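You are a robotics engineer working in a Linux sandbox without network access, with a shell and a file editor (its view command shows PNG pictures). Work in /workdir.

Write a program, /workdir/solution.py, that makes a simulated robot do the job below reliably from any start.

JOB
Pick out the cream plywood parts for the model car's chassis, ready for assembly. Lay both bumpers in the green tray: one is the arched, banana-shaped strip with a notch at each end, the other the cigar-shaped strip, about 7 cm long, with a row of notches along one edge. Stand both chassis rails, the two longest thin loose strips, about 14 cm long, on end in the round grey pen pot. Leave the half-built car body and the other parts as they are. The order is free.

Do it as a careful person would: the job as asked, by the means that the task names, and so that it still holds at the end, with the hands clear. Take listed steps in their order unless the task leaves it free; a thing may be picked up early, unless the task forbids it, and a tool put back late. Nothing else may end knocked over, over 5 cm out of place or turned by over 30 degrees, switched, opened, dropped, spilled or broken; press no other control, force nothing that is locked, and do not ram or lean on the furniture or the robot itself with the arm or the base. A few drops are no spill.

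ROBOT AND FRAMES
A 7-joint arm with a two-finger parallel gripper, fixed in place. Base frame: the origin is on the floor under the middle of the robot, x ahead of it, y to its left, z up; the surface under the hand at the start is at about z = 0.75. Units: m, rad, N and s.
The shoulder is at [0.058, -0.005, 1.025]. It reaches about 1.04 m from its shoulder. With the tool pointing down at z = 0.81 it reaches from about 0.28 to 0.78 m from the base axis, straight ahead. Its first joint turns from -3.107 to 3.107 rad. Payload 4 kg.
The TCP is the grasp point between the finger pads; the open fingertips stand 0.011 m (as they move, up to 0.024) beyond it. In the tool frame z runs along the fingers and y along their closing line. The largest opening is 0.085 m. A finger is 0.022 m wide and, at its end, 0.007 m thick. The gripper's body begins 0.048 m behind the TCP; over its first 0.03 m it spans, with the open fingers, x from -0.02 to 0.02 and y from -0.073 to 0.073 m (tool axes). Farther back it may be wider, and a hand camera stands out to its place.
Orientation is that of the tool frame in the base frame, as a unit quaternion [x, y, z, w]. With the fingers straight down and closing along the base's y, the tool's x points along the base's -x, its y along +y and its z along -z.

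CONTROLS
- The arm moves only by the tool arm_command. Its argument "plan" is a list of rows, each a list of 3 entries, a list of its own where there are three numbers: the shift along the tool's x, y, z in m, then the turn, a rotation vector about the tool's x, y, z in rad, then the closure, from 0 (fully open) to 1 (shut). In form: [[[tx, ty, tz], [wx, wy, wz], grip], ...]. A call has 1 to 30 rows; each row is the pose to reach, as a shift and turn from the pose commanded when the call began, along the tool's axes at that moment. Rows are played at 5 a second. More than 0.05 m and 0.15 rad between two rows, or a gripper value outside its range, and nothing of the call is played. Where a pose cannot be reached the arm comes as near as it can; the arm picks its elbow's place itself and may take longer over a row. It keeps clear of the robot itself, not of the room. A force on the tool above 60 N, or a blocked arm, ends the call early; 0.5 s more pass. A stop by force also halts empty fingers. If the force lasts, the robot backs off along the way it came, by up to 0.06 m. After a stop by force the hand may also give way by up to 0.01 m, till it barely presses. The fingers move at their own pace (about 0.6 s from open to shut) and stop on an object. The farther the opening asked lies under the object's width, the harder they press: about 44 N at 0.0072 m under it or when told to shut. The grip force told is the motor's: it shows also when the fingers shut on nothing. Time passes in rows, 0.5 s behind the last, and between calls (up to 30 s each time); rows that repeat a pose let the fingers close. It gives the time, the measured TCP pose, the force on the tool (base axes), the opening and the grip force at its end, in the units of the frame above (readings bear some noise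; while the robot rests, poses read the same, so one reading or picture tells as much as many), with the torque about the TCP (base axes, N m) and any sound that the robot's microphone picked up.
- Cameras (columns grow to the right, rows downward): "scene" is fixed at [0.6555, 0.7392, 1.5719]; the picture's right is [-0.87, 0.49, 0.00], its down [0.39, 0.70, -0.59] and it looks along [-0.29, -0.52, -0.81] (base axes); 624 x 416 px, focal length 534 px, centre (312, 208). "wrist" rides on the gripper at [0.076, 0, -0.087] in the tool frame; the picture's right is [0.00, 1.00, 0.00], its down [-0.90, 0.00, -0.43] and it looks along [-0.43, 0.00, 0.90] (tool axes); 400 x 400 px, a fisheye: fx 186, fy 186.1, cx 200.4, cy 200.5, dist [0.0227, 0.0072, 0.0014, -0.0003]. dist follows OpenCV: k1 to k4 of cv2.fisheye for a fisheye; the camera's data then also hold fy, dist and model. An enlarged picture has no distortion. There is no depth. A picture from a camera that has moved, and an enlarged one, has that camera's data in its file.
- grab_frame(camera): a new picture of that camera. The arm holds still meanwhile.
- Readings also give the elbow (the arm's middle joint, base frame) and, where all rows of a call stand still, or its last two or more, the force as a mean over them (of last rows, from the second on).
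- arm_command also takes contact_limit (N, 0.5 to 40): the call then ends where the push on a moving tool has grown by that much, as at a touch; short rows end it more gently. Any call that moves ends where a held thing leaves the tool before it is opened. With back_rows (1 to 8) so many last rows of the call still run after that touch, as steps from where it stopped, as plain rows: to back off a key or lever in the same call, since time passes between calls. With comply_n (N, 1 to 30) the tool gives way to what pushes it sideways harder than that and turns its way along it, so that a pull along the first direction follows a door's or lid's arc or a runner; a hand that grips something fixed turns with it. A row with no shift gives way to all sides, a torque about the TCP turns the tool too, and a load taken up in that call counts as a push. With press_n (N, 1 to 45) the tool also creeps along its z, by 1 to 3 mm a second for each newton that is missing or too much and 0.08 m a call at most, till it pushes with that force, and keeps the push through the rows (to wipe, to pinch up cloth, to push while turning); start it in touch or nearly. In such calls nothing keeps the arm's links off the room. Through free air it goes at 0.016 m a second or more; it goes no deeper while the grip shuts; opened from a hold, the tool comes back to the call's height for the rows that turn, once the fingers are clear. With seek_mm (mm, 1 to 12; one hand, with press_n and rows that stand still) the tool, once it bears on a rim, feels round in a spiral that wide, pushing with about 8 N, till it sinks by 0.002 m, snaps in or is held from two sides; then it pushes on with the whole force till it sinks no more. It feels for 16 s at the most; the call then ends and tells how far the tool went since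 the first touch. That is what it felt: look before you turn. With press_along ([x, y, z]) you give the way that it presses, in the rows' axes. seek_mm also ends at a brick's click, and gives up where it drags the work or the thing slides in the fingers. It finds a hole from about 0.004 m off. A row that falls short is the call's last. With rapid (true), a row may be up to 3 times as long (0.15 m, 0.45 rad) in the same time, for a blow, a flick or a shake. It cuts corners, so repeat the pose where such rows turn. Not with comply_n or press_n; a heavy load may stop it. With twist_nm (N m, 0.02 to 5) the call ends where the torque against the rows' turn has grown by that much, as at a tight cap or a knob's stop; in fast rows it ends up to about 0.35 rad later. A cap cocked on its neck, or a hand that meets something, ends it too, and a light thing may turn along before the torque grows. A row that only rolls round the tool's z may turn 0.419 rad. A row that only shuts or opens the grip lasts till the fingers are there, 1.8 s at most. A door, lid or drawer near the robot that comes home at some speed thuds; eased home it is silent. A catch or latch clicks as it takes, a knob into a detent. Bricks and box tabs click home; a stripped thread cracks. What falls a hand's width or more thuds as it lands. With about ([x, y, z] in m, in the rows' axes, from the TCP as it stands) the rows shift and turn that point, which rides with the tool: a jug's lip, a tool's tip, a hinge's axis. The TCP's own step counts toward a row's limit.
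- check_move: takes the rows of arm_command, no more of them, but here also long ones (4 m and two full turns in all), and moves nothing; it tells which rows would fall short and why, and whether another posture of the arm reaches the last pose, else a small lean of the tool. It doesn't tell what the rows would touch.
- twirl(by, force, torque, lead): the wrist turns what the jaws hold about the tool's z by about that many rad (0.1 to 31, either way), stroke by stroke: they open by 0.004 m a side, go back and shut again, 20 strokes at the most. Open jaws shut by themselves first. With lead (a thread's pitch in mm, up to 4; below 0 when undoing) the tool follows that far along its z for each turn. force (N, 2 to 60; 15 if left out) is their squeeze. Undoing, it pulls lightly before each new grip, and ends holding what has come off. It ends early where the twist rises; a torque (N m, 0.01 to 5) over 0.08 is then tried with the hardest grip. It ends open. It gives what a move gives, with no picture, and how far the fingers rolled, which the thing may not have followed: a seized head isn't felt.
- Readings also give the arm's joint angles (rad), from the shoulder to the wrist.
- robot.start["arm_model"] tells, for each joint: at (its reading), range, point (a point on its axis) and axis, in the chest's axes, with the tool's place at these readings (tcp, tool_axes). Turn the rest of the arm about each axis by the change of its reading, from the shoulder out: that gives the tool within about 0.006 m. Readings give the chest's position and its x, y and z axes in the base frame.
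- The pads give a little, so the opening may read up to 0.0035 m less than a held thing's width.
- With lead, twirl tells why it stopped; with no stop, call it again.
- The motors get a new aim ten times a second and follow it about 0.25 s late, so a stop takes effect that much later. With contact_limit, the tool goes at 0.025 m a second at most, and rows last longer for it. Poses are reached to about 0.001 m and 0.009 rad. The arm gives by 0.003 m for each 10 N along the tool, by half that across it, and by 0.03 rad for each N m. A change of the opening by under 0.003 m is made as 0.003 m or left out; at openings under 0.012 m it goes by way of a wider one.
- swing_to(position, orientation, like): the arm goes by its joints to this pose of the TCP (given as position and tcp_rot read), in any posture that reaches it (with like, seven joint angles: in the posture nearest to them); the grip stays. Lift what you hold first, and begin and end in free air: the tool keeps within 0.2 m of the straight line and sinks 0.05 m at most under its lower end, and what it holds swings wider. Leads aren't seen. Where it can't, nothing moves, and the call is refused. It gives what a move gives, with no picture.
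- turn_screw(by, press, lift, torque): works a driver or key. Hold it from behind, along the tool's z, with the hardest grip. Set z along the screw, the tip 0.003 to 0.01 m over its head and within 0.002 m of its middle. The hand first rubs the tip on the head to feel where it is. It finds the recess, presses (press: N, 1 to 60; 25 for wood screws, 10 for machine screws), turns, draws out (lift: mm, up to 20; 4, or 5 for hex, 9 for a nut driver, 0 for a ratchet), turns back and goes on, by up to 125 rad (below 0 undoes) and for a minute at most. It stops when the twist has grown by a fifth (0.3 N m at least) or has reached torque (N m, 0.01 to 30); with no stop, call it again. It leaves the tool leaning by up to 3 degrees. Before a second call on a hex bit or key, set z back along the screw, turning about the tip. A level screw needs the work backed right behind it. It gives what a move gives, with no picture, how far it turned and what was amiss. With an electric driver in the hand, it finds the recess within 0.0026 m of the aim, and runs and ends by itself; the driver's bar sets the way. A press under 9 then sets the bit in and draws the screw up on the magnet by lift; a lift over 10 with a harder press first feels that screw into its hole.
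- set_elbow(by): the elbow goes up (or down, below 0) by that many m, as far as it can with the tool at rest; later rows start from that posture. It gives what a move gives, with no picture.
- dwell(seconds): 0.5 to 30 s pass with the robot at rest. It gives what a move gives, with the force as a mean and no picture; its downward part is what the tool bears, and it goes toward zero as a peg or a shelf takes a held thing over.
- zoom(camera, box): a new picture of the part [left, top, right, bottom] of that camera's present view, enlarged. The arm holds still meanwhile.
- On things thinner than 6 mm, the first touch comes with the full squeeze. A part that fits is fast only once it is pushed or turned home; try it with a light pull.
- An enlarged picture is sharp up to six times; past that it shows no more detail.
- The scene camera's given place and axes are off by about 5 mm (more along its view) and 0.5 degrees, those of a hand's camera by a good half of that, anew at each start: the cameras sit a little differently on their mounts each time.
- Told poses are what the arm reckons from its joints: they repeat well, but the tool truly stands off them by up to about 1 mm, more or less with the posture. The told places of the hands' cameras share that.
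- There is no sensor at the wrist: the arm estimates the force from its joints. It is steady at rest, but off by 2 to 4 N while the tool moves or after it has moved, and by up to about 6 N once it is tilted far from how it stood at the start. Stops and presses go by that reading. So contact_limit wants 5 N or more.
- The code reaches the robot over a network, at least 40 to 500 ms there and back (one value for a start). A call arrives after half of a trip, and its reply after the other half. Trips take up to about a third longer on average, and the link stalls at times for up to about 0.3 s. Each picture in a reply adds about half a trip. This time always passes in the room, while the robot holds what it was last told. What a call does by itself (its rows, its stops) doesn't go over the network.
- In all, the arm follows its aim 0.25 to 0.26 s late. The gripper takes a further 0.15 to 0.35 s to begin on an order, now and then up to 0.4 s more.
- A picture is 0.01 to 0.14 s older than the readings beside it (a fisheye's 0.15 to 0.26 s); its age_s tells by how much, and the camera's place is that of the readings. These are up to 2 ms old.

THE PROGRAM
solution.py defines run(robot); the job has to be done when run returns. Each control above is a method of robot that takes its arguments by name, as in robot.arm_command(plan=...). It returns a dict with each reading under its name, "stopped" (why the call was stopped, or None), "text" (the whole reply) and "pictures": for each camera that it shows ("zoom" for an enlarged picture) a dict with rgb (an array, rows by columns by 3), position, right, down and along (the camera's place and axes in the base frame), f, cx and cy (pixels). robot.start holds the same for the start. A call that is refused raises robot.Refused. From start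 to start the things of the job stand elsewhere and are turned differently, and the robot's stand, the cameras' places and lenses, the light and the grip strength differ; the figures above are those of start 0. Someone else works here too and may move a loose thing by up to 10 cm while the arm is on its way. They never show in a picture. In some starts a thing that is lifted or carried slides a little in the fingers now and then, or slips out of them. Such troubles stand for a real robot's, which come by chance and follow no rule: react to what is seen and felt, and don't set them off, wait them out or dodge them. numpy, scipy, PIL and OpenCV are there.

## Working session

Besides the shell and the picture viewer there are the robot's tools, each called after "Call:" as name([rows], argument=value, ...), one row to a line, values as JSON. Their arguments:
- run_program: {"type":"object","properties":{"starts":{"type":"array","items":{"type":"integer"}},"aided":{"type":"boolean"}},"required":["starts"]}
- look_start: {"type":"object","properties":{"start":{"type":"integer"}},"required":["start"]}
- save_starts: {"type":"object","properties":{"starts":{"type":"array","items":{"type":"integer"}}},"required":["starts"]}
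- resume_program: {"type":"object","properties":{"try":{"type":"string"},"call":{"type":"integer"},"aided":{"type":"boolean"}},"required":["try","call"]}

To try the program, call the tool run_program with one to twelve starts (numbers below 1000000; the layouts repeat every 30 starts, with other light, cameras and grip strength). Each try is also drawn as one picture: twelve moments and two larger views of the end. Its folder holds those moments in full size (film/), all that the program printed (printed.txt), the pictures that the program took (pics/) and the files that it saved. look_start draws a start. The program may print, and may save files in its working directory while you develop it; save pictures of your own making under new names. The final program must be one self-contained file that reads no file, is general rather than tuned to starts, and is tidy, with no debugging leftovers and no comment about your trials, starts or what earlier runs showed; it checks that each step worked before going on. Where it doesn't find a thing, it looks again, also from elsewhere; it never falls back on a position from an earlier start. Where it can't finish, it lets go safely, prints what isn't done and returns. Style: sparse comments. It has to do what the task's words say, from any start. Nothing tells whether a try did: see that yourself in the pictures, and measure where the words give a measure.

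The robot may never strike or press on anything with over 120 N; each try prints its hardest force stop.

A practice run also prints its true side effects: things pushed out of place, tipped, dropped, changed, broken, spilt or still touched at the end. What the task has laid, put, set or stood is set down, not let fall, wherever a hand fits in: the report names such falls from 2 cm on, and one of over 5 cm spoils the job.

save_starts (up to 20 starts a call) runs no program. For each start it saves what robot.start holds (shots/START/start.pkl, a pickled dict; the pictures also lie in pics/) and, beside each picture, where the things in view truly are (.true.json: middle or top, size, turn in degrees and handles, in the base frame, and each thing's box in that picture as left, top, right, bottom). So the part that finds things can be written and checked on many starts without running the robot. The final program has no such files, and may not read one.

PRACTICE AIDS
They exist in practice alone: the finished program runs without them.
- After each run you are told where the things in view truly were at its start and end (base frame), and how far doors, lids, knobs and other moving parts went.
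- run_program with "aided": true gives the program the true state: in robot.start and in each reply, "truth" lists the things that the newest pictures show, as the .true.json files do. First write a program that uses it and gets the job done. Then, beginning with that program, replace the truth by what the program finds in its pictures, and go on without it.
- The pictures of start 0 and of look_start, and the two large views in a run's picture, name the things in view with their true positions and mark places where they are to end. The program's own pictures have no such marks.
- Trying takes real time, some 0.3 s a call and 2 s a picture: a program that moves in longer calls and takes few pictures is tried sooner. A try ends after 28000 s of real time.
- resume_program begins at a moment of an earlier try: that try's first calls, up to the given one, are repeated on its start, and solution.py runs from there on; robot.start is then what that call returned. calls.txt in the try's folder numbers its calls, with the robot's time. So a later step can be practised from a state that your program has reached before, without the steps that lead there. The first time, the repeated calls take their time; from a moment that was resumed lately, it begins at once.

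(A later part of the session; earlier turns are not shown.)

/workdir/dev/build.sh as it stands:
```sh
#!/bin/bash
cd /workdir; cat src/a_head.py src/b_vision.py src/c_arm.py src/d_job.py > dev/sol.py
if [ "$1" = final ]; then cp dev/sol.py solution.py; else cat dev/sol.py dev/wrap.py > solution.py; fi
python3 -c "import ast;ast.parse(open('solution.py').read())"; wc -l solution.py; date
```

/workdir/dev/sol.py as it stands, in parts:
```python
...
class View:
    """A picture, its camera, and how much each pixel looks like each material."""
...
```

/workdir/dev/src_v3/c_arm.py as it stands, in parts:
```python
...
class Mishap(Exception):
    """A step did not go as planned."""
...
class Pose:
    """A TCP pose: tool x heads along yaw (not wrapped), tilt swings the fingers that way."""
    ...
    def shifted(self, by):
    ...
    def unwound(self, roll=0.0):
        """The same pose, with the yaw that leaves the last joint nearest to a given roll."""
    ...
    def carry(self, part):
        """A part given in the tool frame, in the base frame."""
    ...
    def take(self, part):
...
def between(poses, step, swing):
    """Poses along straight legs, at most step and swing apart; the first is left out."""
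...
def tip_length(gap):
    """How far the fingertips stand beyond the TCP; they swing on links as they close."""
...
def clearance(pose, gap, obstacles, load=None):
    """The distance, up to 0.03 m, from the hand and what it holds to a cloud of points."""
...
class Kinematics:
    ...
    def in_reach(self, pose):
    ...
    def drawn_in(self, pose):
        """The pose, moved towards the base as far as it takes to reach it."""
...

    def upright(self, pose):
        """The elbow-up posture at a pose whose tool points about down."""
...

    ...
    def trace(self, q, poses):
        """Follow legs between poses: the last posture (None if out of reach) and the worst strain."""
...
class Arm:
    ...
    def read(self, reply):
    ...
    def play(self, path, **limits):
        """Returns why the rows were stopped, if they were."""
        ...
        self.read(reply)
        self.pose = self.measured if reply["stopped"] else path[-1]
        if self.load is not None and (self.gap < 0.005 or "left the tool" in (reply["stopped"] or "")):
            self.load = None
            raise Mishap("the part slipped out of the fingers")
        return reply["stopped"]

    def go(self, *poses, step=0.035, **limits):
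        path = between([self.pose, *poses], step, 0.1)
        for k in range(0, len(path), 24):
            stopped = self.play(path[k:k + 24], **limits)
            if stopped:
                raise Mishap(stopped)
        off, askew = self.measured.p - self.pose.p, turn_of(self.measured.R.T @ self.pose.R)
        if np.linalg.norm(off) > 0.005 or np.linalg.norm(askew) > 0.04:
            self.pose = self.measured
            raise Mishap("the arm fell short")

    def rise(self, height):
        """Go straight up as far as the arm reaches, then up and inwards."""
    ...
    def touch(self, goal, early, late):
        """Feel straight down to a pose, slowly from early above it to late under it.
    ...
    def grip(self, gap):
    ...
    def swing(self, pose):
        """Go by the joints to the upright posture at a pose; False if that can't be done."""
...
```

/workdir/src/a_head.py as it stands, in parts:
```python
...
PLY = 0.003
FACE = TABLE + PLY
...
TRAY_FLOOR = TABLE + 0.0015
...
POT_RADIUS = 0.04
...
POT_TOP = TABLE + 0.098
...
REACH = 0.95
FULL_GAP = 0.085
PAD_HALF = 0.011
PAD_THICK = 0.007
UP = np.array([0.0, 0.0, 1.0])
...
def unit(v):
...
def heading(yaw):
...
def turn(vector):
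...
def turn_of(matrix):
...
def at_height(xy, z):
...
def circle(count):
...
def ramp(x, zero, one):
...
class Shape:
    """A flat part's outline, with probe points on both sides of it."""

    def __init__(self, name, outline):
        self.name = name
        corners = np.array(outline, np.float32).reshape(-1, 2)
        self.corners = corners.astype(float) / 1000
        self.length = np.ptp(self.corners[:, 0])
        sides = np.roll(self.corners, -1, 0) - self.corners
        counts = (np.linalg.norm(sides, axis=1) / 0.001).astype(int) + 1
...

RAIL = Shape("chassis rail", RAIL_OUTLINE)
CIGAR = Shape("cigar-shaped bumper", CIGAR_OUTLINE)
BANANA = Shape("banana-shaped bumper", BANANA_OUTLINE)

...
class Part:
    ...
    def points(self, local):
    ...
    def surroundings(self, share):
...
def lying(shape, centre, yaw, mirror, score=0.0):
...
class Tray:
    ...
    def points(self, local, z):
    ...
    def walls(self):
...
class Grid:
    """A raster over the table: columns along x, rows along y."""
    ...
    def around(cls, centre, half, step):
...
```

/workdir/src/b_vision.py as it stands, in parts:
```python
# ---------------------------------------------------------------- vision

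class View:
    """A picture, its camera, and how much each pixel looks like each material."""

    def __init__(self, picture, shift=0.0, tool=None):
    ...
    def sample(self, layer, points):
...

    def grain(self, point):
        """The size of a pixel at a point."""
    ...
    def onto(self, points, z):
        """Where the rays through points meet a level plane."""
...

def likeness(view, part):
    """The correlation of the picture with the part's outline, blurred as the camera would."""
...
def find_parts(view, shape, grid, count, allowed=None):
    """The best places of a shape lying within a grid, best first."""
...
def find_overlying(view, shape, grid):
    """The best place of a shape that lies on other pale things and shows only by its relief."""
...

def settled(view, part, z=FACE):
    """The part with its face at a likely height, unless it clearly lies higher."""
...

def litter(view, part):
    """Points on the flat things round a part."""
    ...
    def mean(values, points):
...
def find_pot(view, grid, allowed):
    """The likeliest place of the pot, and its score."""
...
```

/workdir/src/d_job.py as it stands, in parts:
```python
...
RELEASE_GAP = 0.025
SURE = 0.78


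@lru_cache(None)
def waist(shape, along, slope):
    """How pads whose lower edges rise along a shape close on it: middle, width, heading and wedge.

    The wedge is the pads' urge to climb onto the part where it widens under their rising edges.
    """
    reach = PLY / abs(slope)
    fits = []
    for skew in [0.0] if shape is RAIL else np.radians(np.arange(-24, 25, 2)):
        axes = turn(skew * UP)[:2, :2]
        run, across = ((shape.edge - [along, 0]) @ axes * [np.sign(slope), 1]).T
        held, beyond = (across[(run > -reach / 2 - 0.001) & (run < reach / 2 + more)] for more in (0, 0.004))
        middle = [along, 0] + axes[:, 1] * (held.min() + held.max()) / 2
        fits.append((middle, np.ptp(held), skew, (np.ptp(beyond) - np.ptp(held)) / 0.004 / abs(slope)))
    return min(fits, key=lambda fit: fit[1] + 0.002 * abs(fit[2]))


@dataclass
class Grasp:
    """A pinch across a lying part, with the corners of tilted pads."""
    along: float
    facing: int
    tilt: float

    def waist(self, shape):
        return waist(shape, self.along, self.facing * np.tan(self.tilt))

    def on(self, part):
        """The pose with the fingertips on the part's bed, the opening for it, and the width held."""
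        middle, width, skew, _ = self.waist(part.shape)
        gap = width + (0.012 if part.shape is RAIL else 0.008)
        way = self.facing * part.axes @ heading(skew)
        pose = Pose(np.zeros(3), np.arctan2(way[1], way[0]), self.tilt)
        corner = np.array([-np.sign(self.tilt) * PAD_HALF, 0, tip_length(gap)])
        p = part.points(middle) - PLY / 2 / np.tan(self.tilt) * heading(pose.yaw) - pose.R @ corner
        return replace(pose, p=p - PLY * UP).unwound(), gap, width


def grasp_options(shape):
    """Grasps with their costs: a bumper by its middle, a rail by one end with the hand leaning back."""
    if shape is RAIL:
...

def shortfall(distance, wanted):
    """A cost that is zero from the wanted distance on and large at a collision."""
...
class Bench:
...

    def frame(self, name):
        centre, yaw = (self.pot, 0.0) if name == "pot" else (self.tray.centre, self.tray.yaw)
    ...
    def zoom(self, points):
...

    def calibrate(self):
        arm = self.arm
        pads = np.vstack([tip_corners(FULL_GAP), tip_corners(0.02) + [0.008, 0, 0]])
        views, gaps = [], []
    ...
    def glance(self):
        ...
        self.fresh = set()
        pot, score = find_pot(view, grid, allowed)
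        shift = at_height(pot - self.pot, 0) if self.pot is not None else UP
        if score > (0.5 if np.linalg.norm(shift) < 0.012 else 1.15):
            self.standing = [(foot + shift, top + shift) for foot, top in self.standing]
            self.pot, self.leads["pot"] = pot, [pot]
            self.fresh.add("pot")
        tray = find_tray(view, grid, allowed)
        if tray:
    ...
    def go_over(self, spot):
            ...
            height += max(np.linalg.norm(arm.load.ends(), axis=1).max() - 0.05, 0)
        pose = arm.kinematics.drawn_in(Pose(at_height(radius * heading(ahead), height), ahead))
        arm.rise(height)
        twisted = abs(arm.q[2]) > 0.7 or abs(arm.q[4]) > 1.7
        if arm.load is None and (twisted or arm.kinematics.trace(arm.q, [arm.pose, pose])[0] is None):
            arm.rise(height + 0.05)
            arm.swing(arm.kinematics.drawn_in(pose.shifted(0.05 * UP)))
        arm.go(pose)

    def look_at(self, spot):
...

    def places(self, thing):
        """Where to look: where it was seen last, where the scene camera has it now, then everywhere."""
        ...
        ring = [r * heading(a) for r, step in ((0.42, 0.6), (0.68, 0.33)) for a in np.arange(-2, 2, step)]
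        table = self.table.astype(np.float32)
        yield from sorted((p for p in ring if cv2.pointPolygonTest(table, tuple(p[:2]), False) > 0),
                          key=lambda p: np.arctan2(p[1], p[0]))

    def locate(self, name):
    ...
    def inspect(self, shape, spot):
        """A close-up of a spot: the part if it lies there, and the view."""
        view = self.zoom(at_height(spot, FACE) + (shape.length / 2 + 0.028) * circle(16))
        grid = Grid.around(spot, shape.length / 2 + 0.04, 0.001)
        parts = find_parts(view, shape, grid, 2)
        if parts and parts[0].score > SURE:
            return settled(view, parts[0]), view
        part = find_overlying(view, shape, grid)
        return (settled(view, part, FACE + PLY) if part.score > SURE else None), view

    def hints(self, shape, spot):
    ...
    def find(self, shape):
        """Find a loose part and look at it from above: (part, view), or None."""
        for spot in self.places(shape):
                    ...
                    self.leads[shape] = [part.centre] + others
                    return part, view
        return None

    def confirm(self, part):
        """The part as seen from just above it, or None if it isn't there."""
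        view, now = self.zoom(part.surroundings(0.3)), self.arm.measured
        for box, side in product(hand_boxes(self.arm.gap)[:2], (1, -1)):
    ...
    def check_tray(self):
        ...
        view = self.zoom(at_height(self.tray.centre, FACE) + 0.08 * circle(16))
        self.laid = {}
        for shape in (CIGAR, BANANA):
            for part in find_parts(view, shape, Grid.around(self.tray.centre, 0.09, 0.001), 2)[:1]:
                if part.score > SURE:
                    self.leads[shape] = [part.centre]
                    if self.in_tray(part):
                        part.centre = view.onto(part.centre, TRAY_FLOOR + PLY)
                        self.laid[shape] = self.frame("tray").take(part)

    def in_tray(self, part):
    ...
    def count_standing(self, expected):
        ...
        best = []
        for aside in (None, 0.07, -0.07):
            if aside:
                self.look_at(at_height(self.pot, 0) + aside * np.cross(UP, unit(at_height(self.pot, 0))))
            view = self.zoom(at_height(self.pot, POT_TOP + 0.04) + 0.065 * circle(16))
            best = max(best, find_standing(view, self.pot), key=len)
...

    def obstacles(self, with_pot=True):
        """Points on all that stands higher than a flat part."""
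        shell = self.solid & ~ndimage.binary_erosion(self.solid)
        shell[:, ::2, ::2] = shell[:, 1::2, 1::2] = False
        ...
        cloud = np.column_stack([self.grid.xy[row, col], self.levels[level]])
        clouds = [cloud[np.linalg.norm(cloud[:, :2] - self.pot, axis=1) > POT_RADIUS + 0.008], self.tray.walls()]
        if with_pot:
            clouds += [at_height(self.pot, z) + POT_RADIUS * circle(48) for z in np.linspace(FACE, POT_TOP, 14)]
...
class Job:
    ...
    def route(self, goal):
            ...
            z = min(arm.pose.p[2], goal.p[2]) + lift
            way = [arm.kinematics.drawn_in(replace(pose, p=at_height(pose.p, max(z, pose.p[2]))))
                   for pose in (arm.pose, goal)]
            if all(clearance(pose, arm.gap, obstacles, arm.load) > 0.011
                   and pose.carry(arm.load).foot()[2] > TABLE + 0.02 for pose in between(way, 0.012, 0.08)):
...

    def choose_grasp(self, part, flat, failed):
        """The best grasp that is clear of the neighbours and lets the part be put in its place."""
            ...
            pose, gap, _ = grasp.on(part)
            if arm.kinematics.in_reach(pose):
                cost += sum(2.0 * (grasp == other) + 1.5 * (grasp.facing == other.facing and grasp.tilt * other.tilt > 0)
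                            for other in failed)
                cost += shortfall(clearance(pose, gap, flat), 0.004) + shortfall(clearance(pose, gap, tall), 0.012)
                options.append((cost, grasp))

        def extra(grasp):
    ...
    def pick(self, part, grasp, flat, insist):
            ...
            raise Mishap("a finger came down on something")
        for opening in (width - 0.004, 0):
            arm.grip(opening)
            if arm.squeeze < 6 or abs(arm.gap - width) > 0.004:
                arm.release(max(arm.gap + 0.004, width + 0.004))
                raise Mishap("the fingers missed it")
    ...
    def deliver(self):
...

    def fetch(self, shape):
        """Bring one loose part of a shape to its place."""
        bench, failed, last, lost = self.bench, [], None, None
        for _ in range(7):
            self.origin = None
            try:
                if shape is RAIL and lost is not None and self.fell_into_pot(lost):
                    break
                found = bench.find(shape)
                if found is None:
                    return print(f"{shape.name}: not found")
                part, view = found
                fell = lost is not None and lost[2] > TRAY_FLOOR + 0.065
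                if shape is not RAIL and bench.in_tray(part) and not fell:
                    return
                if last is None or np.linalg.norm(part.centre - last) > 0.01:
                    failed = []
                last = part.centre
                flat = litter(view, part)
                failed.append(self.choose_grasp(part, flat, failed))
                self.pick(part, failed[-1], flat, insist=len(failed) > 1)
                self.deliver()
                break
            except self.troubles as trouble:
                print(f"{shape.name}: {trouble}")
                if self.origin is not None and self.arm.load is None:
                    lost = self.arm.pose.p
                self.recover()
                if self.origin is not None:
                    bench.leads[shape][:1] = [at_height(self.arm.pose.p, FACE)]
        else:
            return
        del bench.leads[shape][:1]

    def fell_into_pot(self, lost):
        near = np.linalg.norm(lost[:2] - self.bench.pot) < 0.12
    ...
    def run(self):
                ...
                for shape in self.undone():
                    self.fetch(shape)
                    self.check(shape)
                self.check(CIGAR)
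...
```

```bash
cd /workdir; grep -n -e 'find ->' -e 'confirm ->' -e '>>' -e 'zoom' runs/019_start22/trace.txt | cut -c1-170 | sed -n 1,140p
```

```text
4:   #2 zoom {'camera': 'scene', 'box': [184, 69, 480, 267]}
8:   #3 zoom {'camera': 'scene', 'box': [184, 143, 480, 341]}
12:   #4 zoom {'camera': 'scene', 'box': [184, 217, 480, 414]}
16:   #5 zoom {'camera': 'scene', 'box': [278, 69, 575, 267]}
20:   #6 zoom {'camera': 'scene', 'box': [278, 143, 575, 341]}
24:   #7 zoom {'camera': 'scene', 'box': [278, 217, 575, 414]}
32:   #12 zoom {'camera': 'wrist', 'box': [121, 151, 278, 308]}
35:   #15 zoom {'camera': 'wrist', 'box': [121, 151, 278, 308]}
41:   #18 zoom {'camera': 'wrist', 'box': [140, 63, 253, 176]}
54:   #24 zoom {'camera': 'wrist', 'box': [147, 71, 238, 162]}
56: find -> [<cigar- c=[0.5786, 0.4064, 0.753] yaw=34.1 pitch=0.0 s=0.969>, view] (8.2s)
66:   #31 zoom {'camera': 'wrist', 'box': [146, 178, 251, 284]}
67: confirm -> <cigar- c=[0.5785, 0.4055, 0.753] yaw=34.1 pitch=0.0 s=0.968> (0.1s)
76:   #39 zoom {'camera': 'wrist', 'box': [135, 174, 263, 303]}
82:   #43 zoom {'camera': 'wrist', 'box': [135, 175, 263, 303]}
100:   #54 zoom {'camera': 'wrist', 'box': [144, 63, 256, 175]}
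109:   #58 zoom {'camera': 'wrist', 'box': [150, 73, 236, 159]}
111: find -> [<banana c=[0.5724, 0.4466, 0.753] yaw=-4.3 pitch=0.0 s=0.975>, view] (8.8s)
122:   #66 zoom {'camera': 'wrist', 'box': [142, 149, 233, 240]}
123: confirm -> <banana c=[0.5666, 0.4463, 0.753] yaw=-4.3 pitch=0.0 s=0.973> (0.2s)
132:   #74 zoom {'camera': 'wrist', 'box': [132, 166, 234, 267]}
138:   #78 zoom {'camera': 'wrist', 'box': [137, 160, 243, 266]}
147:   #83 zoom {'camera': 'wrist', 'box': [138, 161, 242, 265]}
165:   #94 zoom {'camera': 'wrist', 'box': [142, 63, 255, 176]}
174:   #98 zoom {'camera': 'wrist', 'box': [127, 53, 259, 185]}
176: find -> [<chassi c=[0.3698, 0.203, 0.753] yaw=-76.7 pitch=0.0 s=0.971>, view] (10.9s)
186:   #105 zoom {'camera': 'wrist', 'box': [105, 99, 293, 287]}
187: confirm -> <chassi c=[0.3663, 0.1977, 0.753] yaw=-76.6 pitch=0.0 s=0.972> (0.3s)
196:   #113 zoom {'camera': 'wrist', 'box': [86, 78, 311, 303]}
202:   #117 zoom {'camera': 'wrist', 'box': [87, 77, 313, 303]}
223:   #129 zoom {'camera': 'wrist', 'box': [114, 34, 278, 198]}
232:   #133 zoom {'camera': 'wrist', 'box': [132, 55, 264, 186]}
234: find -> [<chassi c=[0.5912, -0.0827, 0.753] yaw=-2.4 pitch=0.0 s=0.838>, view] (8.1s)
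245:   #141 zoom {'camera': 'wrist', 'box': [96, 68, 300, 273]}
246: confirm -> <chassi c=[0.5849, -0.0807, 0.753] yaw=-2.4 pitch=0.0 s=0.870> (0.3s)
255:   #149 zoom {'camera': 'wrist', 'box': [73, 47, 322, 296]}
263:   #155 zoom {'camera': 'wrist', 'box': [70, 47, 319, 296]}
281:   #165 zoom {'camera': 'wrist', 'box': [70, 47, 318, 295]}
289:>> chassis rail: the arm fell short
295:>> while backing off: the arm fell short
314:   #187 zoom {'camera': 'wrist', 'box': [139, 78, 268, 207]}
316: find -> [<chassi c=[0.5895, -0.0821, 0.753] yaw=1.5 pitch=0.0 s=0.842>, view] (10.0s)
327:   #195 zoom {'camera': 'wrist', 'box': [96, 69, 300, 273]}
328: confirm -> <chassi c=[0.5834, -0.0806, 0.753] yaw=1.4 pitch=0.0 s=0.837> (0.3s)
337:   #203 zoom {'camera': 'wrist', 'box': [73, 47, 322, 296]}
344:   #208 zoom {'camera': 'wrist', 'box': [71, 47, 319, 295]}
352:>> chassis rail: the arm fell short
370:   #225 zoom {'camera': 'wrist', 'box': [139, 78, 268, 206]}
372: find -> [<chassi c=[0.5901, -0.0818, 0.753] yaw=4.9 pitch=0.0 s=0.810>, view] (6.9s)
383:   #233 zoom {'camera': 'wrist', 'box': [97, 69, 300, 272]}
384: confirm -> <chassi c=[0.5838, -0.0805, 0.753] yaw=4.9 pitch=0.0 s=0.811> (0.3s)
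393:   #241 zoom {'camera': 'wrist', 'box': [73, 48, 321, 296]}
400:   #246 zoom {'camera': 'wrist', 'box': [72, 47, 320, 295]}
408:>> chassis rail: the arm fell short
426:   #263 zoom {'camera': 'wrist', 'box': [141, 78, 269, 207]}
428: find -> [<chassi c=[0.5893, -0.0827, 0.753] yaw=8.4 pitch=0.0 s=0.789>, view] (10.8s)
439:   #271 zoom {'camera': 'wrist', 'box': [100, 85, 296, 281]}
440: confirm -> <chassi c=[0.5827, -0.0816, 0.753] yaw=8.4 pitch=0.0 s=0.839> (0.2s)
449:   #279 zoom {'camera': 'wrist', 'box': [79, 64, 317, 302]}
456:   #284 zoom {'camera': 'wrist', 'box': [79, 64, 317, 303]}
465:   #289 zoom {'camera': 'wrist', 'box': [79, 65, 317, 304]}
488:   #303 zoom {'camera': 'wrist', 'box': [117, 29, 282, 193]}
496:   #307 zoom {'camera': 'wrist', 'box': [144, 63, 257, 175]}
499:>> Both bumpers lie in the tray and both rails stand in the pot.
500:>> cpu 183
```

```bash
cd /workdir; cat > dev/t18.py <<'EOF'
import pickle,numpy as np
from scipy.spatial.transform import Rotation as Ro
log=pickle.load(open('runs/019_start22/log.pkl','rb'))
print(log[168][2]['text'].split('truth')[0])
prev=None
for n in list(range(166,182))+list(range(209,218)):
    name,kw,r=log[n]
    if not isinstance(r,dict) or 'position' not in r: continue
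    p,R=np.array(r['position']),Ro.from_quat(r['tcp_rot'])
    if name=='arm_command' and prev is not None:
        row=kw['plan'][-1]; pp=prev[0]+prev[1].apply(row[0]); RR=prev[1]*Ro.from_rotvec(row[1])
        print(n,len(kw['plan']),'vs prev measured + row:',np.round(p-pp,4),np.round((RR.inv()*R).as_rotvec(),3),'short' in r['text'].split('truth')[0],r['stopped'])
    prev=p,R
EOF
python dev/t18.py
```

```text
t: 418.7
position: [0.636, 0.4754, 1.0185]
tcp_rot: [0.157, 0.961, -0.033, 0.224]
ft_force: [0.2, -0.8, 0.0]
wrist_torque: [0.01, 0.32, 0.16]
finger_gap: 0.0125
grasp_force: 41.6
joint angles: [0.853, 1.19, -0.422, 0.024, 0.841, 1.728, 2.063]
elbow: [0.3201, 0.2899, 1.1839]
out of reach, approached as far as the arm can: row 3 (row 3: joint 4 at its end (1 is at the shoulder); short by 0.002 m and 0.052 rad)
joints allow a turn about the tool's z of: [5.061, -0.873]
chest position: [-0.0, -0.0001, 1.0248]
chest axes: [[1.0, 0.0, 0.0], [0.0, 1.0, 0.0], [0.0, 0.0, 1.0]]
168 24 vs prev measured + row: [ 0.1009  0.0283 -0.0013] [-0.482 -0.272 -1.978] True None
169 1 vs prev measured + row: [-0.0013 -0.0015 -0.0002] [-0.005  0.003 -0.004] False None
170 1 vs prev measured + row: [0.0005 0.0013 0.0001] [ 0.002 -0.001  0.002] False None
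171 24 vs prev measured + row: [-0.0008  0.2035  0.0877] [-0.694 -0.038 -2.106] True None
172 24 vs prev measured + row: [-0.1917 -0.1228  0.0622] [-0.174 -0.067 -2.348] True None
173 14 vs prev measured + row: [ 0.0002 -0.     -0.    ] [-0.     0.001 -0.001] False None
174 2 vs prev measured + row: [ 0.0001 -0.0001  0.0004] [0. 0. 0.] False None
175 24 vs prev measured + row: [-0.0002  0.0001 -0.0005] [-0.001 -0.003  0.003] False None
176 24 vs prev measured + row: [ 0.0003 -0.0002 -0.0006] [-0.005 -0.007 -0.003] False None
177 1 vs prev measured + row: [0.     0.0004 0.0004] [ 0.002  0.002 -0.002] False None
178 5 vs prev measured + row: [ 0.     -0.0001 -0.0007] [0. 0. 0.] False None
179 21 vs prev measured + row: [0.0002 0.0002 0.012 ] [0. 0. 0.] False stopped in row 14: the force on the tool changed by as much as was asked; the commanded pose now lies on the row's line, as far along as the tool got
180 1 vs prev measured + row: [ 0.     -0.0001 -0.0001] [0. 0. 0.] False None
181 7 vs prev measured + row: [-0.0001  0.0004  0.    ] [0.002 0.004 0.   ] False None
210 2 vs prev measured + row: [-0.0271  0.6316  0.0453] [-0.195 -0.592 -1.269] False None
211 24 vs prev measured + row: [ 0.065   0.0759 -0.0014] [ 0.473 -0.248  1.892] True None
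212 3 vs prev measured + row: [ 0.0023 -0.0098 -0.004 ] [ 0.014 -0.037  0.188] True None
213 1 vs prev measured + row: [-0.0008 -0.0002  0.    ] [ 0.    -0.003  0.001] False None
214 24 vs prev measured + row: [ 0.0025  0.0004 -0.0002] [-0.001  0.001 -0.002] False None
215 5 vs prev measured + row: [-0.0001 -0.0007  0.0002] [-0.001 -0.001 -0.   ] False None
216 5 vs prev measured + row: [-0.0002  0.      0.0002] [ 0.    -0.002 -0.002] False None
217 21 vs prev measured + row: [-0.0001  0.0001  0.0119] [-0.     0.002  0.   ] False stopped in row 12: the force on the tool changed by as much as was asked; the commanded pose now lies on the row's line, as far along as the tool got
```

```bash
cd /workdir; python - <<'EOF'
import re
def sub(path, old, new, count=1):
    s=open(path).read()
    assert s.count(old)>=1,(path,old)
    assert count!=1 or s.count(old)==1,(path,old,s.count(old))
    open(path,'w').write(s.replace(old,new))

A,B,C,D='src/a_head.py','src/b_vision.py','src/c_arm.py','src/d_job.py'
sub(A,'''    """A flat part's outline, with probe points on both sides of it."""

    def __init__(self, name, outline):
        self.name = name
''','''    """A flat part's outline, with probe points on both sides of it.

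    Up to hold from its middle, its edges run parallel enough to be pinched.
    """

    def __init__(self, name, outline, hold):
        self.name, self.hold = name, hold
''')
sub(A,'RAIL_OUTLINE)','RAIL_OUTLINE, 0.0635)')
sub(A,'CIGAR_OUTLINE)','CIGAR_OUTLINE, 0.022)')
sub(A,'BANANA_OUTLINE)','BANANA_OUTLINE, 0.0185)')

sub(B,'''    def grain(self, point):''','''    def hide_floor(self):
        """Count what lies beyond the table's edge as unseen."""
        top = ndimage.binary_opening(self.blue | (self.green > 0.5), iterations=2)
        if top.any():
            hull = cv2.convexHull(np.argwhere(top)[:, ::-1].astype(np.int32))
            self.hidden |= cv2.fillPoly(np.ones_like(self.hidden), [hull], 0)

    def grain(self, point):''')
sub(B,'''def litter(view, part):''','''def recognise(view, shape, grid):
    """The part of a shape that surely lies within a grid, or None."""
    parts = find_parts(view, shape, grid, 2)
    if parts and parts[0].score > SURE:
        return settled(view, parts[0], FACE)
    part = find_overlying(view, shape, grid)
    return settled(view, part, FACE + PLY) if part.score > SURE else None


def litter(view, part):''')
sub(B,'def settled(view, part, z=FACE):','def settled(view, part, z):')
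sub(B,'''# ---------------------------------------------------------------- vision
''','''# ---------------------------------------------------------------- vision

SURE = 0.78

''')

sub(C,'''    def upright(self, pose):''','''    def way(self, start, goal):
        """Poses on the line from start to goal, drawn in where that is out of reach."""
        return [self.drawn_in(pose) for pose in [start] + between([start, goal], 0.12, 0.4)]

    def upright(self, pose):''')
sub(C,'''        self.pose = self.measured if reply["stopped"] else path[-1]
        if self.load is not None and (self.gap < 0.005 or "left the tool" in (reply["stopped"] or "")):
            self.load = None
            raise Mishap("the part slipped out of the fingers")
        return reply["stopped"]
''','''        stopped = reply["stopped"]
        self.pose = self.measured if stopped or "out of reach" in reply["text"] else path[-1]
        if self.load is not None:
            if self.gap < 0.005 or "left the tool" in (stopped or ""):
                self.load = None
                raise Mishap("the part slipped out of the fingers")
            if self.squeeze < FIRM and self.closure < 1:
                self.grip(0)
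        return stopped
''')
sub(C,'''    def go(self, *poses, step=0.035, **limits):
        path = between([self.pose, *poses], step, 0.1)
        for k in range(0, len(path), 24):
            stopped = self.play(path[k:k + 24], **limits)
            if stopped:
                raise Mishap(stopped)
        off, askew = self.measured.p - self.pose.p, turn_of(self.measured.R.T @ self.pose.R)
        if np.linalg.norm(off) > 0.005 or np.linalg.norm(askew) > 0.04:
            self.pose = self.measured
            raise Mishap("the arm fell short")
''','''    def go(self, *poses, step=0.035):
        path = between([self.pose, *poses], step, 0.1)
        for k in range(0, len(path), 30):
            leg = path[k:k + 30]
            stopped = self.play(leg)
            off, askew = self.measured.p - leg[-1].p, turn_of(self.measured.R.T @ leg[-1].R)
            if stopped or np.linalg.norm(off) > 0.005 or np.linalg.norm(askew) > 0.04:
                self.pose = self.measured
                raise Mishap(stopped or "the arm fell short")
''')
sub(A,'FULL_GAP = 0.085\n','FULL_GAP = 0.085\nFIRM = 6.0\n')

s=open(D).read()
a=s.index('@lru_cache(None)'); b=s.index('def shortfall(')
s=s[:a]+'''@lru_cache(None)
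def waist(shape, along, span):
    """How pads that touch a shape over some span close on it: middle, width and heading."""
    fits = []
    for skew in [0.0] if shape is RAIL else np.radians(np.arange(-24, 25, 2)):
        axes = turn(skew * UP)[:2, :2]
        run, across = ((shape.edge - [along, 0]) @ axes).T
        held = across[np.abs(run) < span / 2 + 0.0005]
        fits.append(([along, 0] + axes[:, 1] * (held.min() + held.max()) / 2, np.ptp(held), skew))
    return min(fits, key=lambda fit: fit[1] + 0.002 * abs(fit[2]))


@dataclass
class Grasp:
    """A pinch across a lying part, with the corners of tilted pads."""
    along: float
    facing: int
    tilt: float

    @property
    def span(self):
        """The length of the part's edge that the pads touch."""
        return PLY / abs(np.tan(self.tilt))

    def on(self, part):
        """The pose with the fingertips on the part's bed, the opening for it, and the width held."""
        middle, width, skew = waist(part.shape, self.along, self.span)
        gap = width + (0.012 if part.shape is RAIL else 0.008)
        way = self.facing * part.axes @ heading(skew)
        pose = Pose(np.zeros(3), np.arctan2(way[1], way[0]), self.tilt)
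        side = -np.sign(self.tilt)
        corner = part.points(middle) + side * self.span / 2 * heading(pose.yaw) - PLY * UP
        pose.p = corner - pose.R @ [side * PAD_HALF, 0, tip_length(gap)]
        return pose.unwound(), gap, width

    def resembles(self, other):
        return self.facing == other.facing and self.tilt * other.tilt > 0


def grasp_options(shape):
    """Grasps with their costs: a bumper by its middle, a rail by an end with the hand leaning back."""
    if shape is RAIL:
        spots = [(-0.049, 1, 0), (0.0445, -1, 0.3), (-0.057, 1, 0.7), (0.06, -1, 0.7)]
        tilts = [(30, 0), (20, 0.3), (38, 0.5), (12, 1.2)]
    else:
        spots = [(x / 1000, facing, abs(x) / 16) for x in range(-12, 13, 4) for facing in (1, -1)]
        tilts = [(sign * tilt, cost) for tilt, cost in ((21, 0), (14, 0.1), (29, 0.4), (9, 0.8))
                 for sign in (1, -1)]
    for (along, facing, a), (tilt, b) in product(spots, tilts):
        grasp = Grasp(along, facing, np.radians(tilt))
        spare = shape.hold - abs(along) - grasp.span / 2
        if spare > 0:
            yield a + b + 2 * ramp(spare, 0.006, 0), grasp


'''+s[b:]
open(D,'w').write(s)
sub(D,'SURE = 0.78\n','')
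sub(D,'''        pot, score = find_pot(view, grid, allowed)
        shift = at_height(pot - self.pot, 0) if self.pot is not None else UP
        if score > (0.5 if np.linalg.norm(shift) < 0.012 else 1.15):
            self.standing = [(foot + shift, top + shift) for foot, top in self.standing]
            self.pot, self.leads["pot"] = pot, [pot]
            self.fresh.add("pot")
''','''        if view.eye[2] > POT_TOP + 0.05:
            pot, score = find_pot(view, grid, allowed)
            shift = at_height(pot - self.pot, 0) if self.pot is not None else UP
            if score > (0.5 if np.linalg.norm(shift) < 0.012 else 1.15):
                self.standing = [(foot + shift, top + shift) for foot, top in self.standing]
                self.pot, self.leads["pot"] = pot, [pot]
                self.fresh.add("pot")
''')
sub(D,'''        if arm.load is None and (twisted or arm.kinematics.trace(arm.q, [arm.pose, pose])[0] is None):
            arm.rise(height + 0.05)
            arm.swing(arm.kinematics.drawn_in(pose.shifted(0.05 * UP)))
        arm.go(pose)
''','''        blocked = kinematics.trace(arm.q, kinematics.way(arm.pose, pose))[0] is None
        if arm.load is None and (twisted or blocked):
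            arm.rise(height + 0.05)
            arm.swing(kinematics.drawn_in(pose.shifted(0.05 * UP)))
        arm.go(*kinematics.way(arm.pose, pose)[1:])
''')
sub(D,'''        arm = self.arm
        ahead = np.arctan2(spot[1], spot[0])''','''        arm, kinematics = self.arm, self.arm.kinematics
        ahead = np.arctan2(spot[1], spot[0])''')
sub(D,'''pose = arm.kinematics.drawn_in(Pose(at_height(radius''','''pose = kinematics.drawn_in(Pose(at_height(radius''')
sub(D,'''    def places(self, thing):''','''    def look_past(self, spot, aside):
        return self.look_at(at_height(spot, 0) + aside * np.cross(UP, unit(at_height(spot, 0))))

    def look_round(self, part):
        """Where something tall may be near a part, see from both sides how much room there is."""
        if np.linalg.norm(self.clutter()[:, :2] - part.centre[:2], axis=1).min(initial=1) < 0.1:
            for aside in (0.1, -0.1):
                self.look_past(part.centre, aside)
            self.go_over(part.centre)

    def places(self, thing):''')
sub(D,'''        view = self.zoom(at_height(spot, FACE) + (shape.length / 2 + 0.028) * circle(16))
        grid = Grid.around(spot, shape.length / 2 + 0.04, 0.001)
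        parts = find_parts(view, shape, grid, 2)
        if parts and parts[0].score > SURE:
            return settled(view, parts[0]), view
        part = find_overlying(view, shape, grid)
        return (settled(view, part, FACE + PLY) if part.score > SURE else None), view
''','''        view = self.close_up(at_height(spot, FACE) + (shape.length / 2 + 0.028) * circle(16))
        return recognise(view, shape, Grid.around(spot, shape.length / 2 + 0.04, 0.001)), view
''')
sub(D,'''    def calibrate(self):''','''    def close_up(self, points):
        """A close-up of points on the table, without the floor beyond its edge."""
        view = self.zoom(points)
        if min(map(self.inland, points)) < 0.015:
            view.hide_floor()
        return view

    def calibrate(self):''')
sub(D,'''    def frame(self, name):''','''    def inland(self, point):
        """How far a point lies inside the table's edge."""
        return cv2.pointPolygonTest(self.table.astype(np.float32), tuple(point[:2]), True)

    def frame(self, name):''')
sub(D,'''        table = self.table.astype(np.float32)
        yield from sorted((p for p in ring if cv2.pointPolygonTest(table, tuple(p[:2]), False) > 0),
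                          key=lambda p: np.arctan2(p[1], p[0]))
''','''        yield from sorted((p for p in ring if self.inland(p) > 0), key=lambda p: np.arctan2(p[1], p[0]))
''')
sub(D,'view, now = self.zoom(part.surroundings(0.3)), self.arm.measured','view, now = self.close_up(part.surroundings(0.3)), self.arm.measured')
sub(D,'''        self.laid = {}
        for shape in (CIGAR, BANANA):
            for part in find_parts(view, shape, Grid.around(self.tray.centre, 0.09, 0.001), 2)[:1]:
                if part.score > SURE:
                    self.leads[shape] = [part.centre]
                    if self.in_tray(part):
                        part.centre = view.onto(part.centre, TRAY_FLOOR + PLY)
                        self.laid[shape] = self.frame("tray").take(part)
''','''        frame, before, self.laid = self.frame("tray"), self.laid, {}
        for shape in (CIGAR, BANANA):
            part = recognise(view, shape, Grid.around(self.tray.centre, 0.09, 0.001))
            if part:
                self.leads[shape] = [part.centre]
                if self.in_tray(part):
                    part.centre = view.onto(part.centre, TRAY_FLOOR + PLY)
                    self.laid[shape] = frame.take(part)
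            elif shape in before and filled(view, frame.carry(before[shape])):
                self.laid[shape] = before[shape]
''')
sub(B,'''def likeness(view, part):''','''def filled(view, part):
    """Whether the picture is cream all over a part's place, as where another lies across it."""
    return view.sample(view.cream, part.points(part.shape.probes[part.shape.depth > 0.002])).mean() > 0.8


def likeness(view, part):''')
sub(D,'''        for aside in (None, 0.07, -0.07):
            if aside:
                self.look_at(at_height(self.pot, 0) + aside * np.cross(UP, unit(at_height(self.pot, 0))))
''','''        for aside in (0, 0.07, -0.07):
            if aside:
                self.look_past(self.pot, aside)
''')
sub(D,'''    def obstacles(self, with_pot=True):
        """Points on all that stands higher than a flat part."""
        shell''','''    def clutter(self):
        """Points round the space that has not been seen to be free, the pot aside."""
        shell''')
sub(D,'''        clouds = [cloud[np.linalg.norm(cloud[:, :2] - self.pot, axis=1) > POT_RADIUS + 0.008], self.tray.walls()]
''','''        return cloud[np.linalg.norm(cloud[:, :2] - self.pot, axis=1) > POT_RADIUS + 0.008]

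    def obstacles(self, with_pot=True):
        """Points on all that stands higher than a flat part."""
        clouds = [self.clutter(), self.tray.walls()]
''')
sub(D,'''            way = [arm.kinematics.drawn_in(replace(pose, p=at_height(pose.p, max(z, pose.p[2]))))
                   for pose in (arm.pose, goal)]
''','''            way = arm.kinematics.way(*(replace(pose, p=at_height(pose.p, max(z, pose.p[2])))
                                       for pose in (arm.pose, goal)))
''')
sub(D,'''            if arm.kinematics.in_reach(pose):
                cost += sum(2.0 * (grasp == other) + 1.5 * (grasp.facing == other.facing and grasp.tilt * other.tilt > 0)
                            for other in failed)
                cost += shortfall(clearance(pose, gap, flat), 0.004) + shortfall(clearance(pose, gap, tall), 0.012)
                options.append((cost, grasp))
''','''            room = min(clearance(pose.shifted(up * UP), gap, tall) for up in (0, 0.015, 0.03, 0.045))
            if room > -0.002 and arm.kinematics.in_reach(pose):
                cost += shortfall(room, 0.012) + shortfall(clearance(pose, gap, flat), 0.004)
                cost += sum(2.0 * (grasp == other) + 1.5 * grasp.resembles(other) for other in failed)
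                options.append((cost, grasp))
''')
sub(D,'''        for opening in (width - 0.004, 0):
            arm.grip(opening)
            if arm.squeeze < 6 or abs(arm.gap - width) > 0.004:
''','''        # A bumper's curved edges would shoot out of the hardest grip.
        for opening in (width - 0.004, 0 if part.shape is RAIL else width - 0.004):
            arm.grip(opening)
            if arm.squeeze < FIRM or abs(arm.gap - width) > 0.004:
''')
sub(D,'''                flat = litter(view, part)
''','''                flat = litter(view, part)
                bench.look_round(part)
''')
EOF
dev/build.sh; cat > dev/t19.py <<'EOF'
from replay import *
import importlib.util
spec=importlib.util.spec_from_file_location('old','runs/019_start22/solution.py'); old=importlib.util.module_from_spec(spec); sys.modules['old']=old; spec.loader.exec_module(old)
for sh,osh in ((RAIL,old.RAIL),(CIGAR,old.CIGAR),(BANANA,old.BANANA)):
    for cost,g in grasp_options(sh):
        if g.facing==1 and g.tilt>0 or sh is RAIL:
            part=lying(sh,np.array([.5,0,FACE]),0.3,1); op=old.lying(osh,np.array([.5,0,FACE]),0.3,1)
            a=g.on(part); b=old.Grasp(g.along,g.facing,g.tilt).on(op)
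            print(sh.name[:6],g.along,g.facing,round(np.degrees(g.tilt)),'cost %.2f'%cost,'w %.1f %.1f'%(a[2]*1000,b[2]*1000),(a[0].p-b[0].p)*1000,round(np.degrees(a[0].yaw-b[0].yaw),1))
EOF
PYTHONPATH=dev python dev/t19.py
```

```text
1614 solution.py
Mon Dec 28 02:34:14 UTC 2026Traceback (most recent call last):
  File "/workdir/dev/t19.py", line 1, in <module>
    from replay import *
  File "/workdir/dev/replay.py", line 1, in <module>
    import sys, pickle, numpy as np, cv2
ModuleNotFoundError: No module named 'cv2'
```

```bash
cd /workdir; echo $PYTHONPATH; python dev/t19.py
```

```text
chassi -0.049 1 30 cost 0.00 w 13.0 13.0 [0. 0. 0.] 0.0
chassi -0.049 1 20 cost 0.30 w 13.0 13.0 [0. 0. 0.] 0.0
chassi -0.049 1 38 cost 0.50 w 13.0 13.0 [0. 0. 0.] 0.0
chassi -0.049 1 12 cost 1.20 w 13.0 13.0 [0. 0. 0.] 0.0
chassi 0.0445 -1 30 cost 0.30 w 12.9 12.9 [0. 0. 0.] 0.0
chassi 0.0445 -1 20 cost 0.60 w 13.0 13.0 [0. 0. 0.] 0.0
chassi 0.0445 -1 38 cost 0.80 w 12.9 12.8 [-0.021   0.0533 -0.0055] 0.0
chassi 0.0445 -1 12 cost 1.50 w 13.0 13.0 [0. 0. 0.] 0.0
chassi -0.057 1 30 cost 1.40 w 13.0 13.0 [0. 0. 0.] 0.0
chassi -0.057 1 20 cost 2.21 w 13.0 13.0 [0. 0. 0.] 0.0
chassi -0.057 1 38 cost 1.67 w 13.0 13.0 [0. 0. 0.] 0.0
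chassi 0.06 -1 30 cost 2.40 w 10.1 10.1 [-0.0013  0.0036 -0.0003] 0.0
chassi 0.06 -1 38 cost 2.67 w 10.1 10.1 [0. 0. 0.] 0.0
cigar- -0.012 1 21 cost 0.75 w 15.9 15.9 [ 0.0119 -0.0337 -0.0038] 0.0
cigar- -0.012 1 14 cost 1.52 w 16.2 16.1 [ 0.0068 -0.017  -0.0059] 0.0
cigar- -0.012 1 29 cost 1.15 w 15.8 15.8 [0. 0. 0.] 0.0
cigar- -0.012 1 9 cost 3.37 w 16.4 16.4 [0. 0. 0.] 0.0
cigar- -0.008 1 21 cost 0.50 w 16.4 16.3 [-0.0045  0.0169 -0.0019] 0.0
cigar- -0.008 1 14 cost 0.60 w 16.4 16.4 [-0.0047  0.0169 -0.002 ] -0.0
cigar- -0.008 1 29 cost 0.90 w 16.3 16.2 [ 0.0125 -0.0335 -0.0036] 0.0
cigar- -0.008 1 9 cost 1.79 w 16.4 16.4 [ 0.0026 -0.007  -0.0009] -0.0
cigar- -0.004 1 21 cost 0.25 w 16.4 16.5 [ 0.0541 -0.1581  0.0038] 2.0
cigar- -0.004 1 14 cost 0.35 w 16.4 16.4 [ 0.0028 -0.0072 -0.0009] -0.0
cigar- -0.004 1 29 cost 0.65 w 16.4 16.4 [0. 0. 0.] 0.0
cigar- -0.004 1 9 cost 1.05 w 16.5 16.5 [0. 0. 0.] 0.0
cigar- 0.0 1 21 cost 0.00 w 16.5 16.5 [0. 0. 0.] 0.0
cigar- 0.0 1 14 cost 0.10 w 16.6 16.5 [-0.027   0.0827 -0.0045] -2.0
cigar- 0.0 1 29 cost 0.40 w 16.4 16.4 [0. 0. 0.] 0.0
cigar- 0.0 1 9 cost 0.80 w 16.6 16.6 [0. 0. 0.] 0.0
cigar- 0.004 1 21 cost 0.25 w 16.5 16.5 [0. 0. 0.] 0.0
cigar- 0.004 1 14 cost 0.35 w 16.5 16.5 [0. 0. 0.] 0.0
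cigar- 0.004 1 29 cost 0.65 w 16.5 16.5 [0. 0. 0.] 0.0
cigar- 0.004 1 9 cost 1.05 w 16.6 16.6 [0. 0. 0.] 0.0
cigar- 0.008 1 21 cost 0.50 w 16.3 16.4 [ 0.0094 -0.0357  0.004 ] -0.0
cigar- 0.008 1 14 cost 0.60 w 16.5 16.5 [0. 0. 0.] 0.0
cigar- 0.008 1 29 cost 0.90 w 16.2 16.2 [-0.0033  0.0088  0.0009] -0.0
cigar- 0.008 1 9 cost 1.79 w 16.5 16.5 [-0.0029  0.0089  0.0011] 0.0
cigar- 0.012 1 21 cost 0.75 w 16.0 16.0 [ 0.0095 -0.0356  0.0039] 0.0
cigar- 0.012 1 14 cost 1.52 w 16.1 16.2 [ 0.0099 -0.0355  0.0041] 0.0
cigar- 0.012 1 29 cost 1.15 w 15.8 15.9 [-0.0033  0.0088  0.0009] -0.0
cigar- 0.012 1 9 cost 3.37 w 16.4 16.5 [-0.0029  0.0089  0.0011] 0.0
banana -0.012 1 21 cost 1.89 w 15.0 15.0 [ 0.0015 -0.0032  0.0003] -0.0
banana -0.012 1 14 cost 2.69 w 15.5 15.8 [-0.0611  0.1112  0.0144] 0.0
banana -0.012 1 29 cost 1.89 w 14.9 14.9 [ 0.0338  0.1276 -0.0029] -2.0
banana -0.008 1 21 cost 0.50 w 14.8 14.8 [0.0842 0.0477 0.001 ] -2.0
banana -0.008 1 14 cost 1.11 w 14.9 14.9 [-0.0006  0.0013  0.0001] 0.0
banana -0.008 1 29 cost 0.90 w 14.6 14.6 [ 0.0479  0.1419 -0.0005] -2.0
banana -0.008 1 9 cost 2.96 w 15.8 15.7 [ 0.1196 -0.062  -0.0018] -2.0
banana -0.004 1 21 cost 0.25 w 14.6 14.7 [-0.0127  0.0326  0.0033] 0.0
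banana -0.004 1 14 cost 0.35 w 14.8 14.9 [-0.0198  0.0526  0.0057] -0.0
banana -0.004 1 29 cost 0.65 w 14.6 14.6 [0. 0. 0.] 0.0
banana -0.004 1 9 cost 1.37 w 15.4 15.4 [0.0396 0.1676 0.0017] -2.0
banana 0.0 1 21 cost 0.00 w 14.8 14.7 [ 0.011  -0.0315 -0.0032] -0.0
banana 0.0 1 14 cost 0.10 w 14.9 14.9 [ 0.0107 -0.0316 -0.0034] 0.0
banana 0.0 1 29 cost 0.40 w 14.7 14.7 [0. 0. 0.] 0.0
banana 0.0 1 9 cost 0.80 w 15.4 15.2 [ 0.0209 -0.0636 -0.0071] 0.0
banana 0.004 1 21 cost 0.25 w 15.1 15.1 [0. 0. 0.] 0.0
banana 0.004 1 14 cost 0.35 w 15.3 15.3 [0. 0. 0.] 0.0
banana 0.004 1 29 cost 0.65 w 15.0 14.9 [ 0.0115 -0.0313 -0.0031] 0.0
banana 0.004 1 9 cost 1.37 w 15.7 15.7 [-0.0102  0.0405  0.0046] -0.0
banana 0.008 1 21 cost 0.50 w 15.4 15.3 [-0.044  -0.2549 -0.0057] 2.0
banana 0.008 1 14 cost 1.11 w 15.7 15.7 [0. 0. 0.] 0.0
banana 0.008 1 29 cost 0.90 w 15.3 15.2 [ 0.0156 -0.0538 -0.0052] 0.0
banana 0.008 1 9 cost 2.96 w 16.3 16.4 [0.004  0.3784 0.004 ] -2.0
banana 0.012 1 21 cost 1.89 w 15.9 15.9 [0.0368 0.2108 0.0006] -2.0
banana 0.012 1 14 cost 2.69 w 16.4 16.3 [ 0.1087  0.3236 -0.0067] -4.0
banana 0.012 1 29 cost 1.89 w 15.8 15.6 [-0.0179 -0.294  -0.0054] 2.0
```

```bash
cd /workdir; python - <<'EOF'
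D='src/d_job.py'
s=open(D).read()
a=s.index('    def fetch(self, shape):'); b=s.index('    def fell_into_pot(')
s=s[:a]+'''    def fetch(self, shape):
        """Bring one loose part of a shape to its place; True once it has been taken there."""
        bench, tried, last, lost = self.bench, [], None, None
        for _ in range(7):
            self.origin = None
            try:
                if shape is RAIL and lost is not None and self.fell_into_pot(lost):
                    return True
                part, view = bench.find(shape)
                if part is None:
                    print(f"{shape.name}: not found")
                    return False
                fell_far = lost is not None and lost[2] > TRAY_FLOOR + 0.065
                if shape is not RAIL and bench.in_tray(part) and not fell_far:
                    return True
                if last is None or np.linalg.norm(part.centre - last) > 0.01:
                    tried = []
                last, flat = part.centre, litter(view, part)
                bench.look_round(part)
                tried.append(self.choose_grasp(part, flat, tried))
                self.pick(part, tried[-1], flat, insist=len(tried) > 1)
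                self.deliver()
                return True
            except self.troubles as trouble:
                print(f"{shape.name}: {trouble}")
                if self.origin is not None and self.arm.load is None:
                    lost = self.arm.pose.p
                self.recover()
                if self.origin is not None:
                    bench.leads[shape][:1] = [at_height(self.arm.pose.p, FACE)]
        return False

'''+s[b:]
s=s.replace('''                    self.fetch(shape)
''','''                    if self.fetch(shape):
                        del self.bench.leads[shape][:1]
''')
s=s.replace('''        """Find a loose part and look at it from above: (part, view), or None."""''','''        """Find a loose part and look at it from above: the part (or None) and the view."""''')
s=s.replace('''                    return part, view
        return None
''','''                    return part, view
        return None, None
''')
s=s.replace('def choose_grasp(self, part, flat, failed):','def choose_grasp(self, part, flat, tried):').replace('for other in failed)','for other in tried)')
open(D,'w').write(s)
EOF
dev/build.sh; cat > dev/t20.py <<'EOF'
from replay import *
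log=pickle.load(open('runs/019_start22/log.pkl','rb'))
ims=[]
for n,c,y in ((133,[0.5912,-0.0827],-2.4),(187,[0.5895, -0.0821],1.5),(263,[0.5893, -0.0827],8.4)):
    r=log[n][2]; 
    for hide in (0,1):
        v=View(r['pictures']['zoom'])
        if hide: v.hide_floor()
        p=recognise(v,RAIL,Grid.around(np.array(c),0.11,0.001))
        print(n,hide,p and (p.centre,np.degrees(p.yaw),p.score))
    t=[x for x in r['truth'] if 'rail' in str(x.get('name',x))]
    print(t)
    im=v.rgb.copy(); im[v.hidden>0]*=0.4; ims.append(cv2.resize(im.astype(np.uint8),(400,400)))
cv2.imwrite('dev/o.png',np.hstack(ims)[...,::-1])
EOF
python dev/t20.py
```

```text
1612 solution.py
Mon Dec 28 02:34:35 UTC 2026
133 0 (array([ 0.5868, -0.0811,  0.753 ]), np.float64(-2.387019019918453), np.float64(0.838470884658278))
133 1 (array([ 0.5867, -0.0811,  0.753 ]), np.float64(-2.3792644253954065), np.float64(0.960994065722422))
[{'name': 'chassis rail', 'centre': [0.589, -0.083, 0.751], 'size': [0.137, 0.013, 0.003], 'yaw': -2.0, 'tilt': 0, 'foot_top_z': [0.75, 0.753]}, {'name': 'chassis rail', 'centre': [0.425, 0.447, 0.819], 'size': [0.137, 0.013, 0.003], 'yaw': -59.0, 'tilt': 71, 'foot_top_z': [0.754, 0.885]}]
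187 0 (array([ 0.5849, -0.0806,  0.753 ]), np.float64(1.4866385185033173), np.float64(0.8420545715397663))
187 1 (array([ 0.585 , -0.0806,  0.753 ]), np.float64(1.5006641178467348), np.float64(0.9632148612786612))
[{'name': 'chassis rail', 'centre': [0.588, -0.082, 0.751], 'size': [0.137, 0.013, 0.003], 'yaw': 2.0, 'tilt': 0, 'foot_top_z': [0.75, 0.753]}, {'name': 'chassis rail', 'centre': [0.425, 0.447, 0.819], 'size': [0.137, 0.013, 0.003], 'yaw': -59.0, 'tilt': 71, 'foot_top_z': [0.754, 0.885]}]
263 0 (array([ 0.5846, -0.0813,  0.753 ]), np.float64(8.424356172025503), np.float64(0.788965820574427))
263 1 (array([ 0.5846, -0.0813,  0.753 ]), np.float64(8.449513465689694), np.float64(0.9637038800476726))
[{'name': 'chassis rail', 'centre': [0.587, -0.083, 0.751], 'size': [0.137, 0.013, 0.003], 'yaw': 8.0, 'tilt': 0, 'foot_top_z': [0.75, 0.753]}, {'name': 'chassis rail', 'centre': [0.425, 0.447, 0.819], 'size': [0.137, 0.013, 0.003], 'yaw': -59.0, 'tilt': 71, 'foot_top_z': [0.754, 0.885]}]
```

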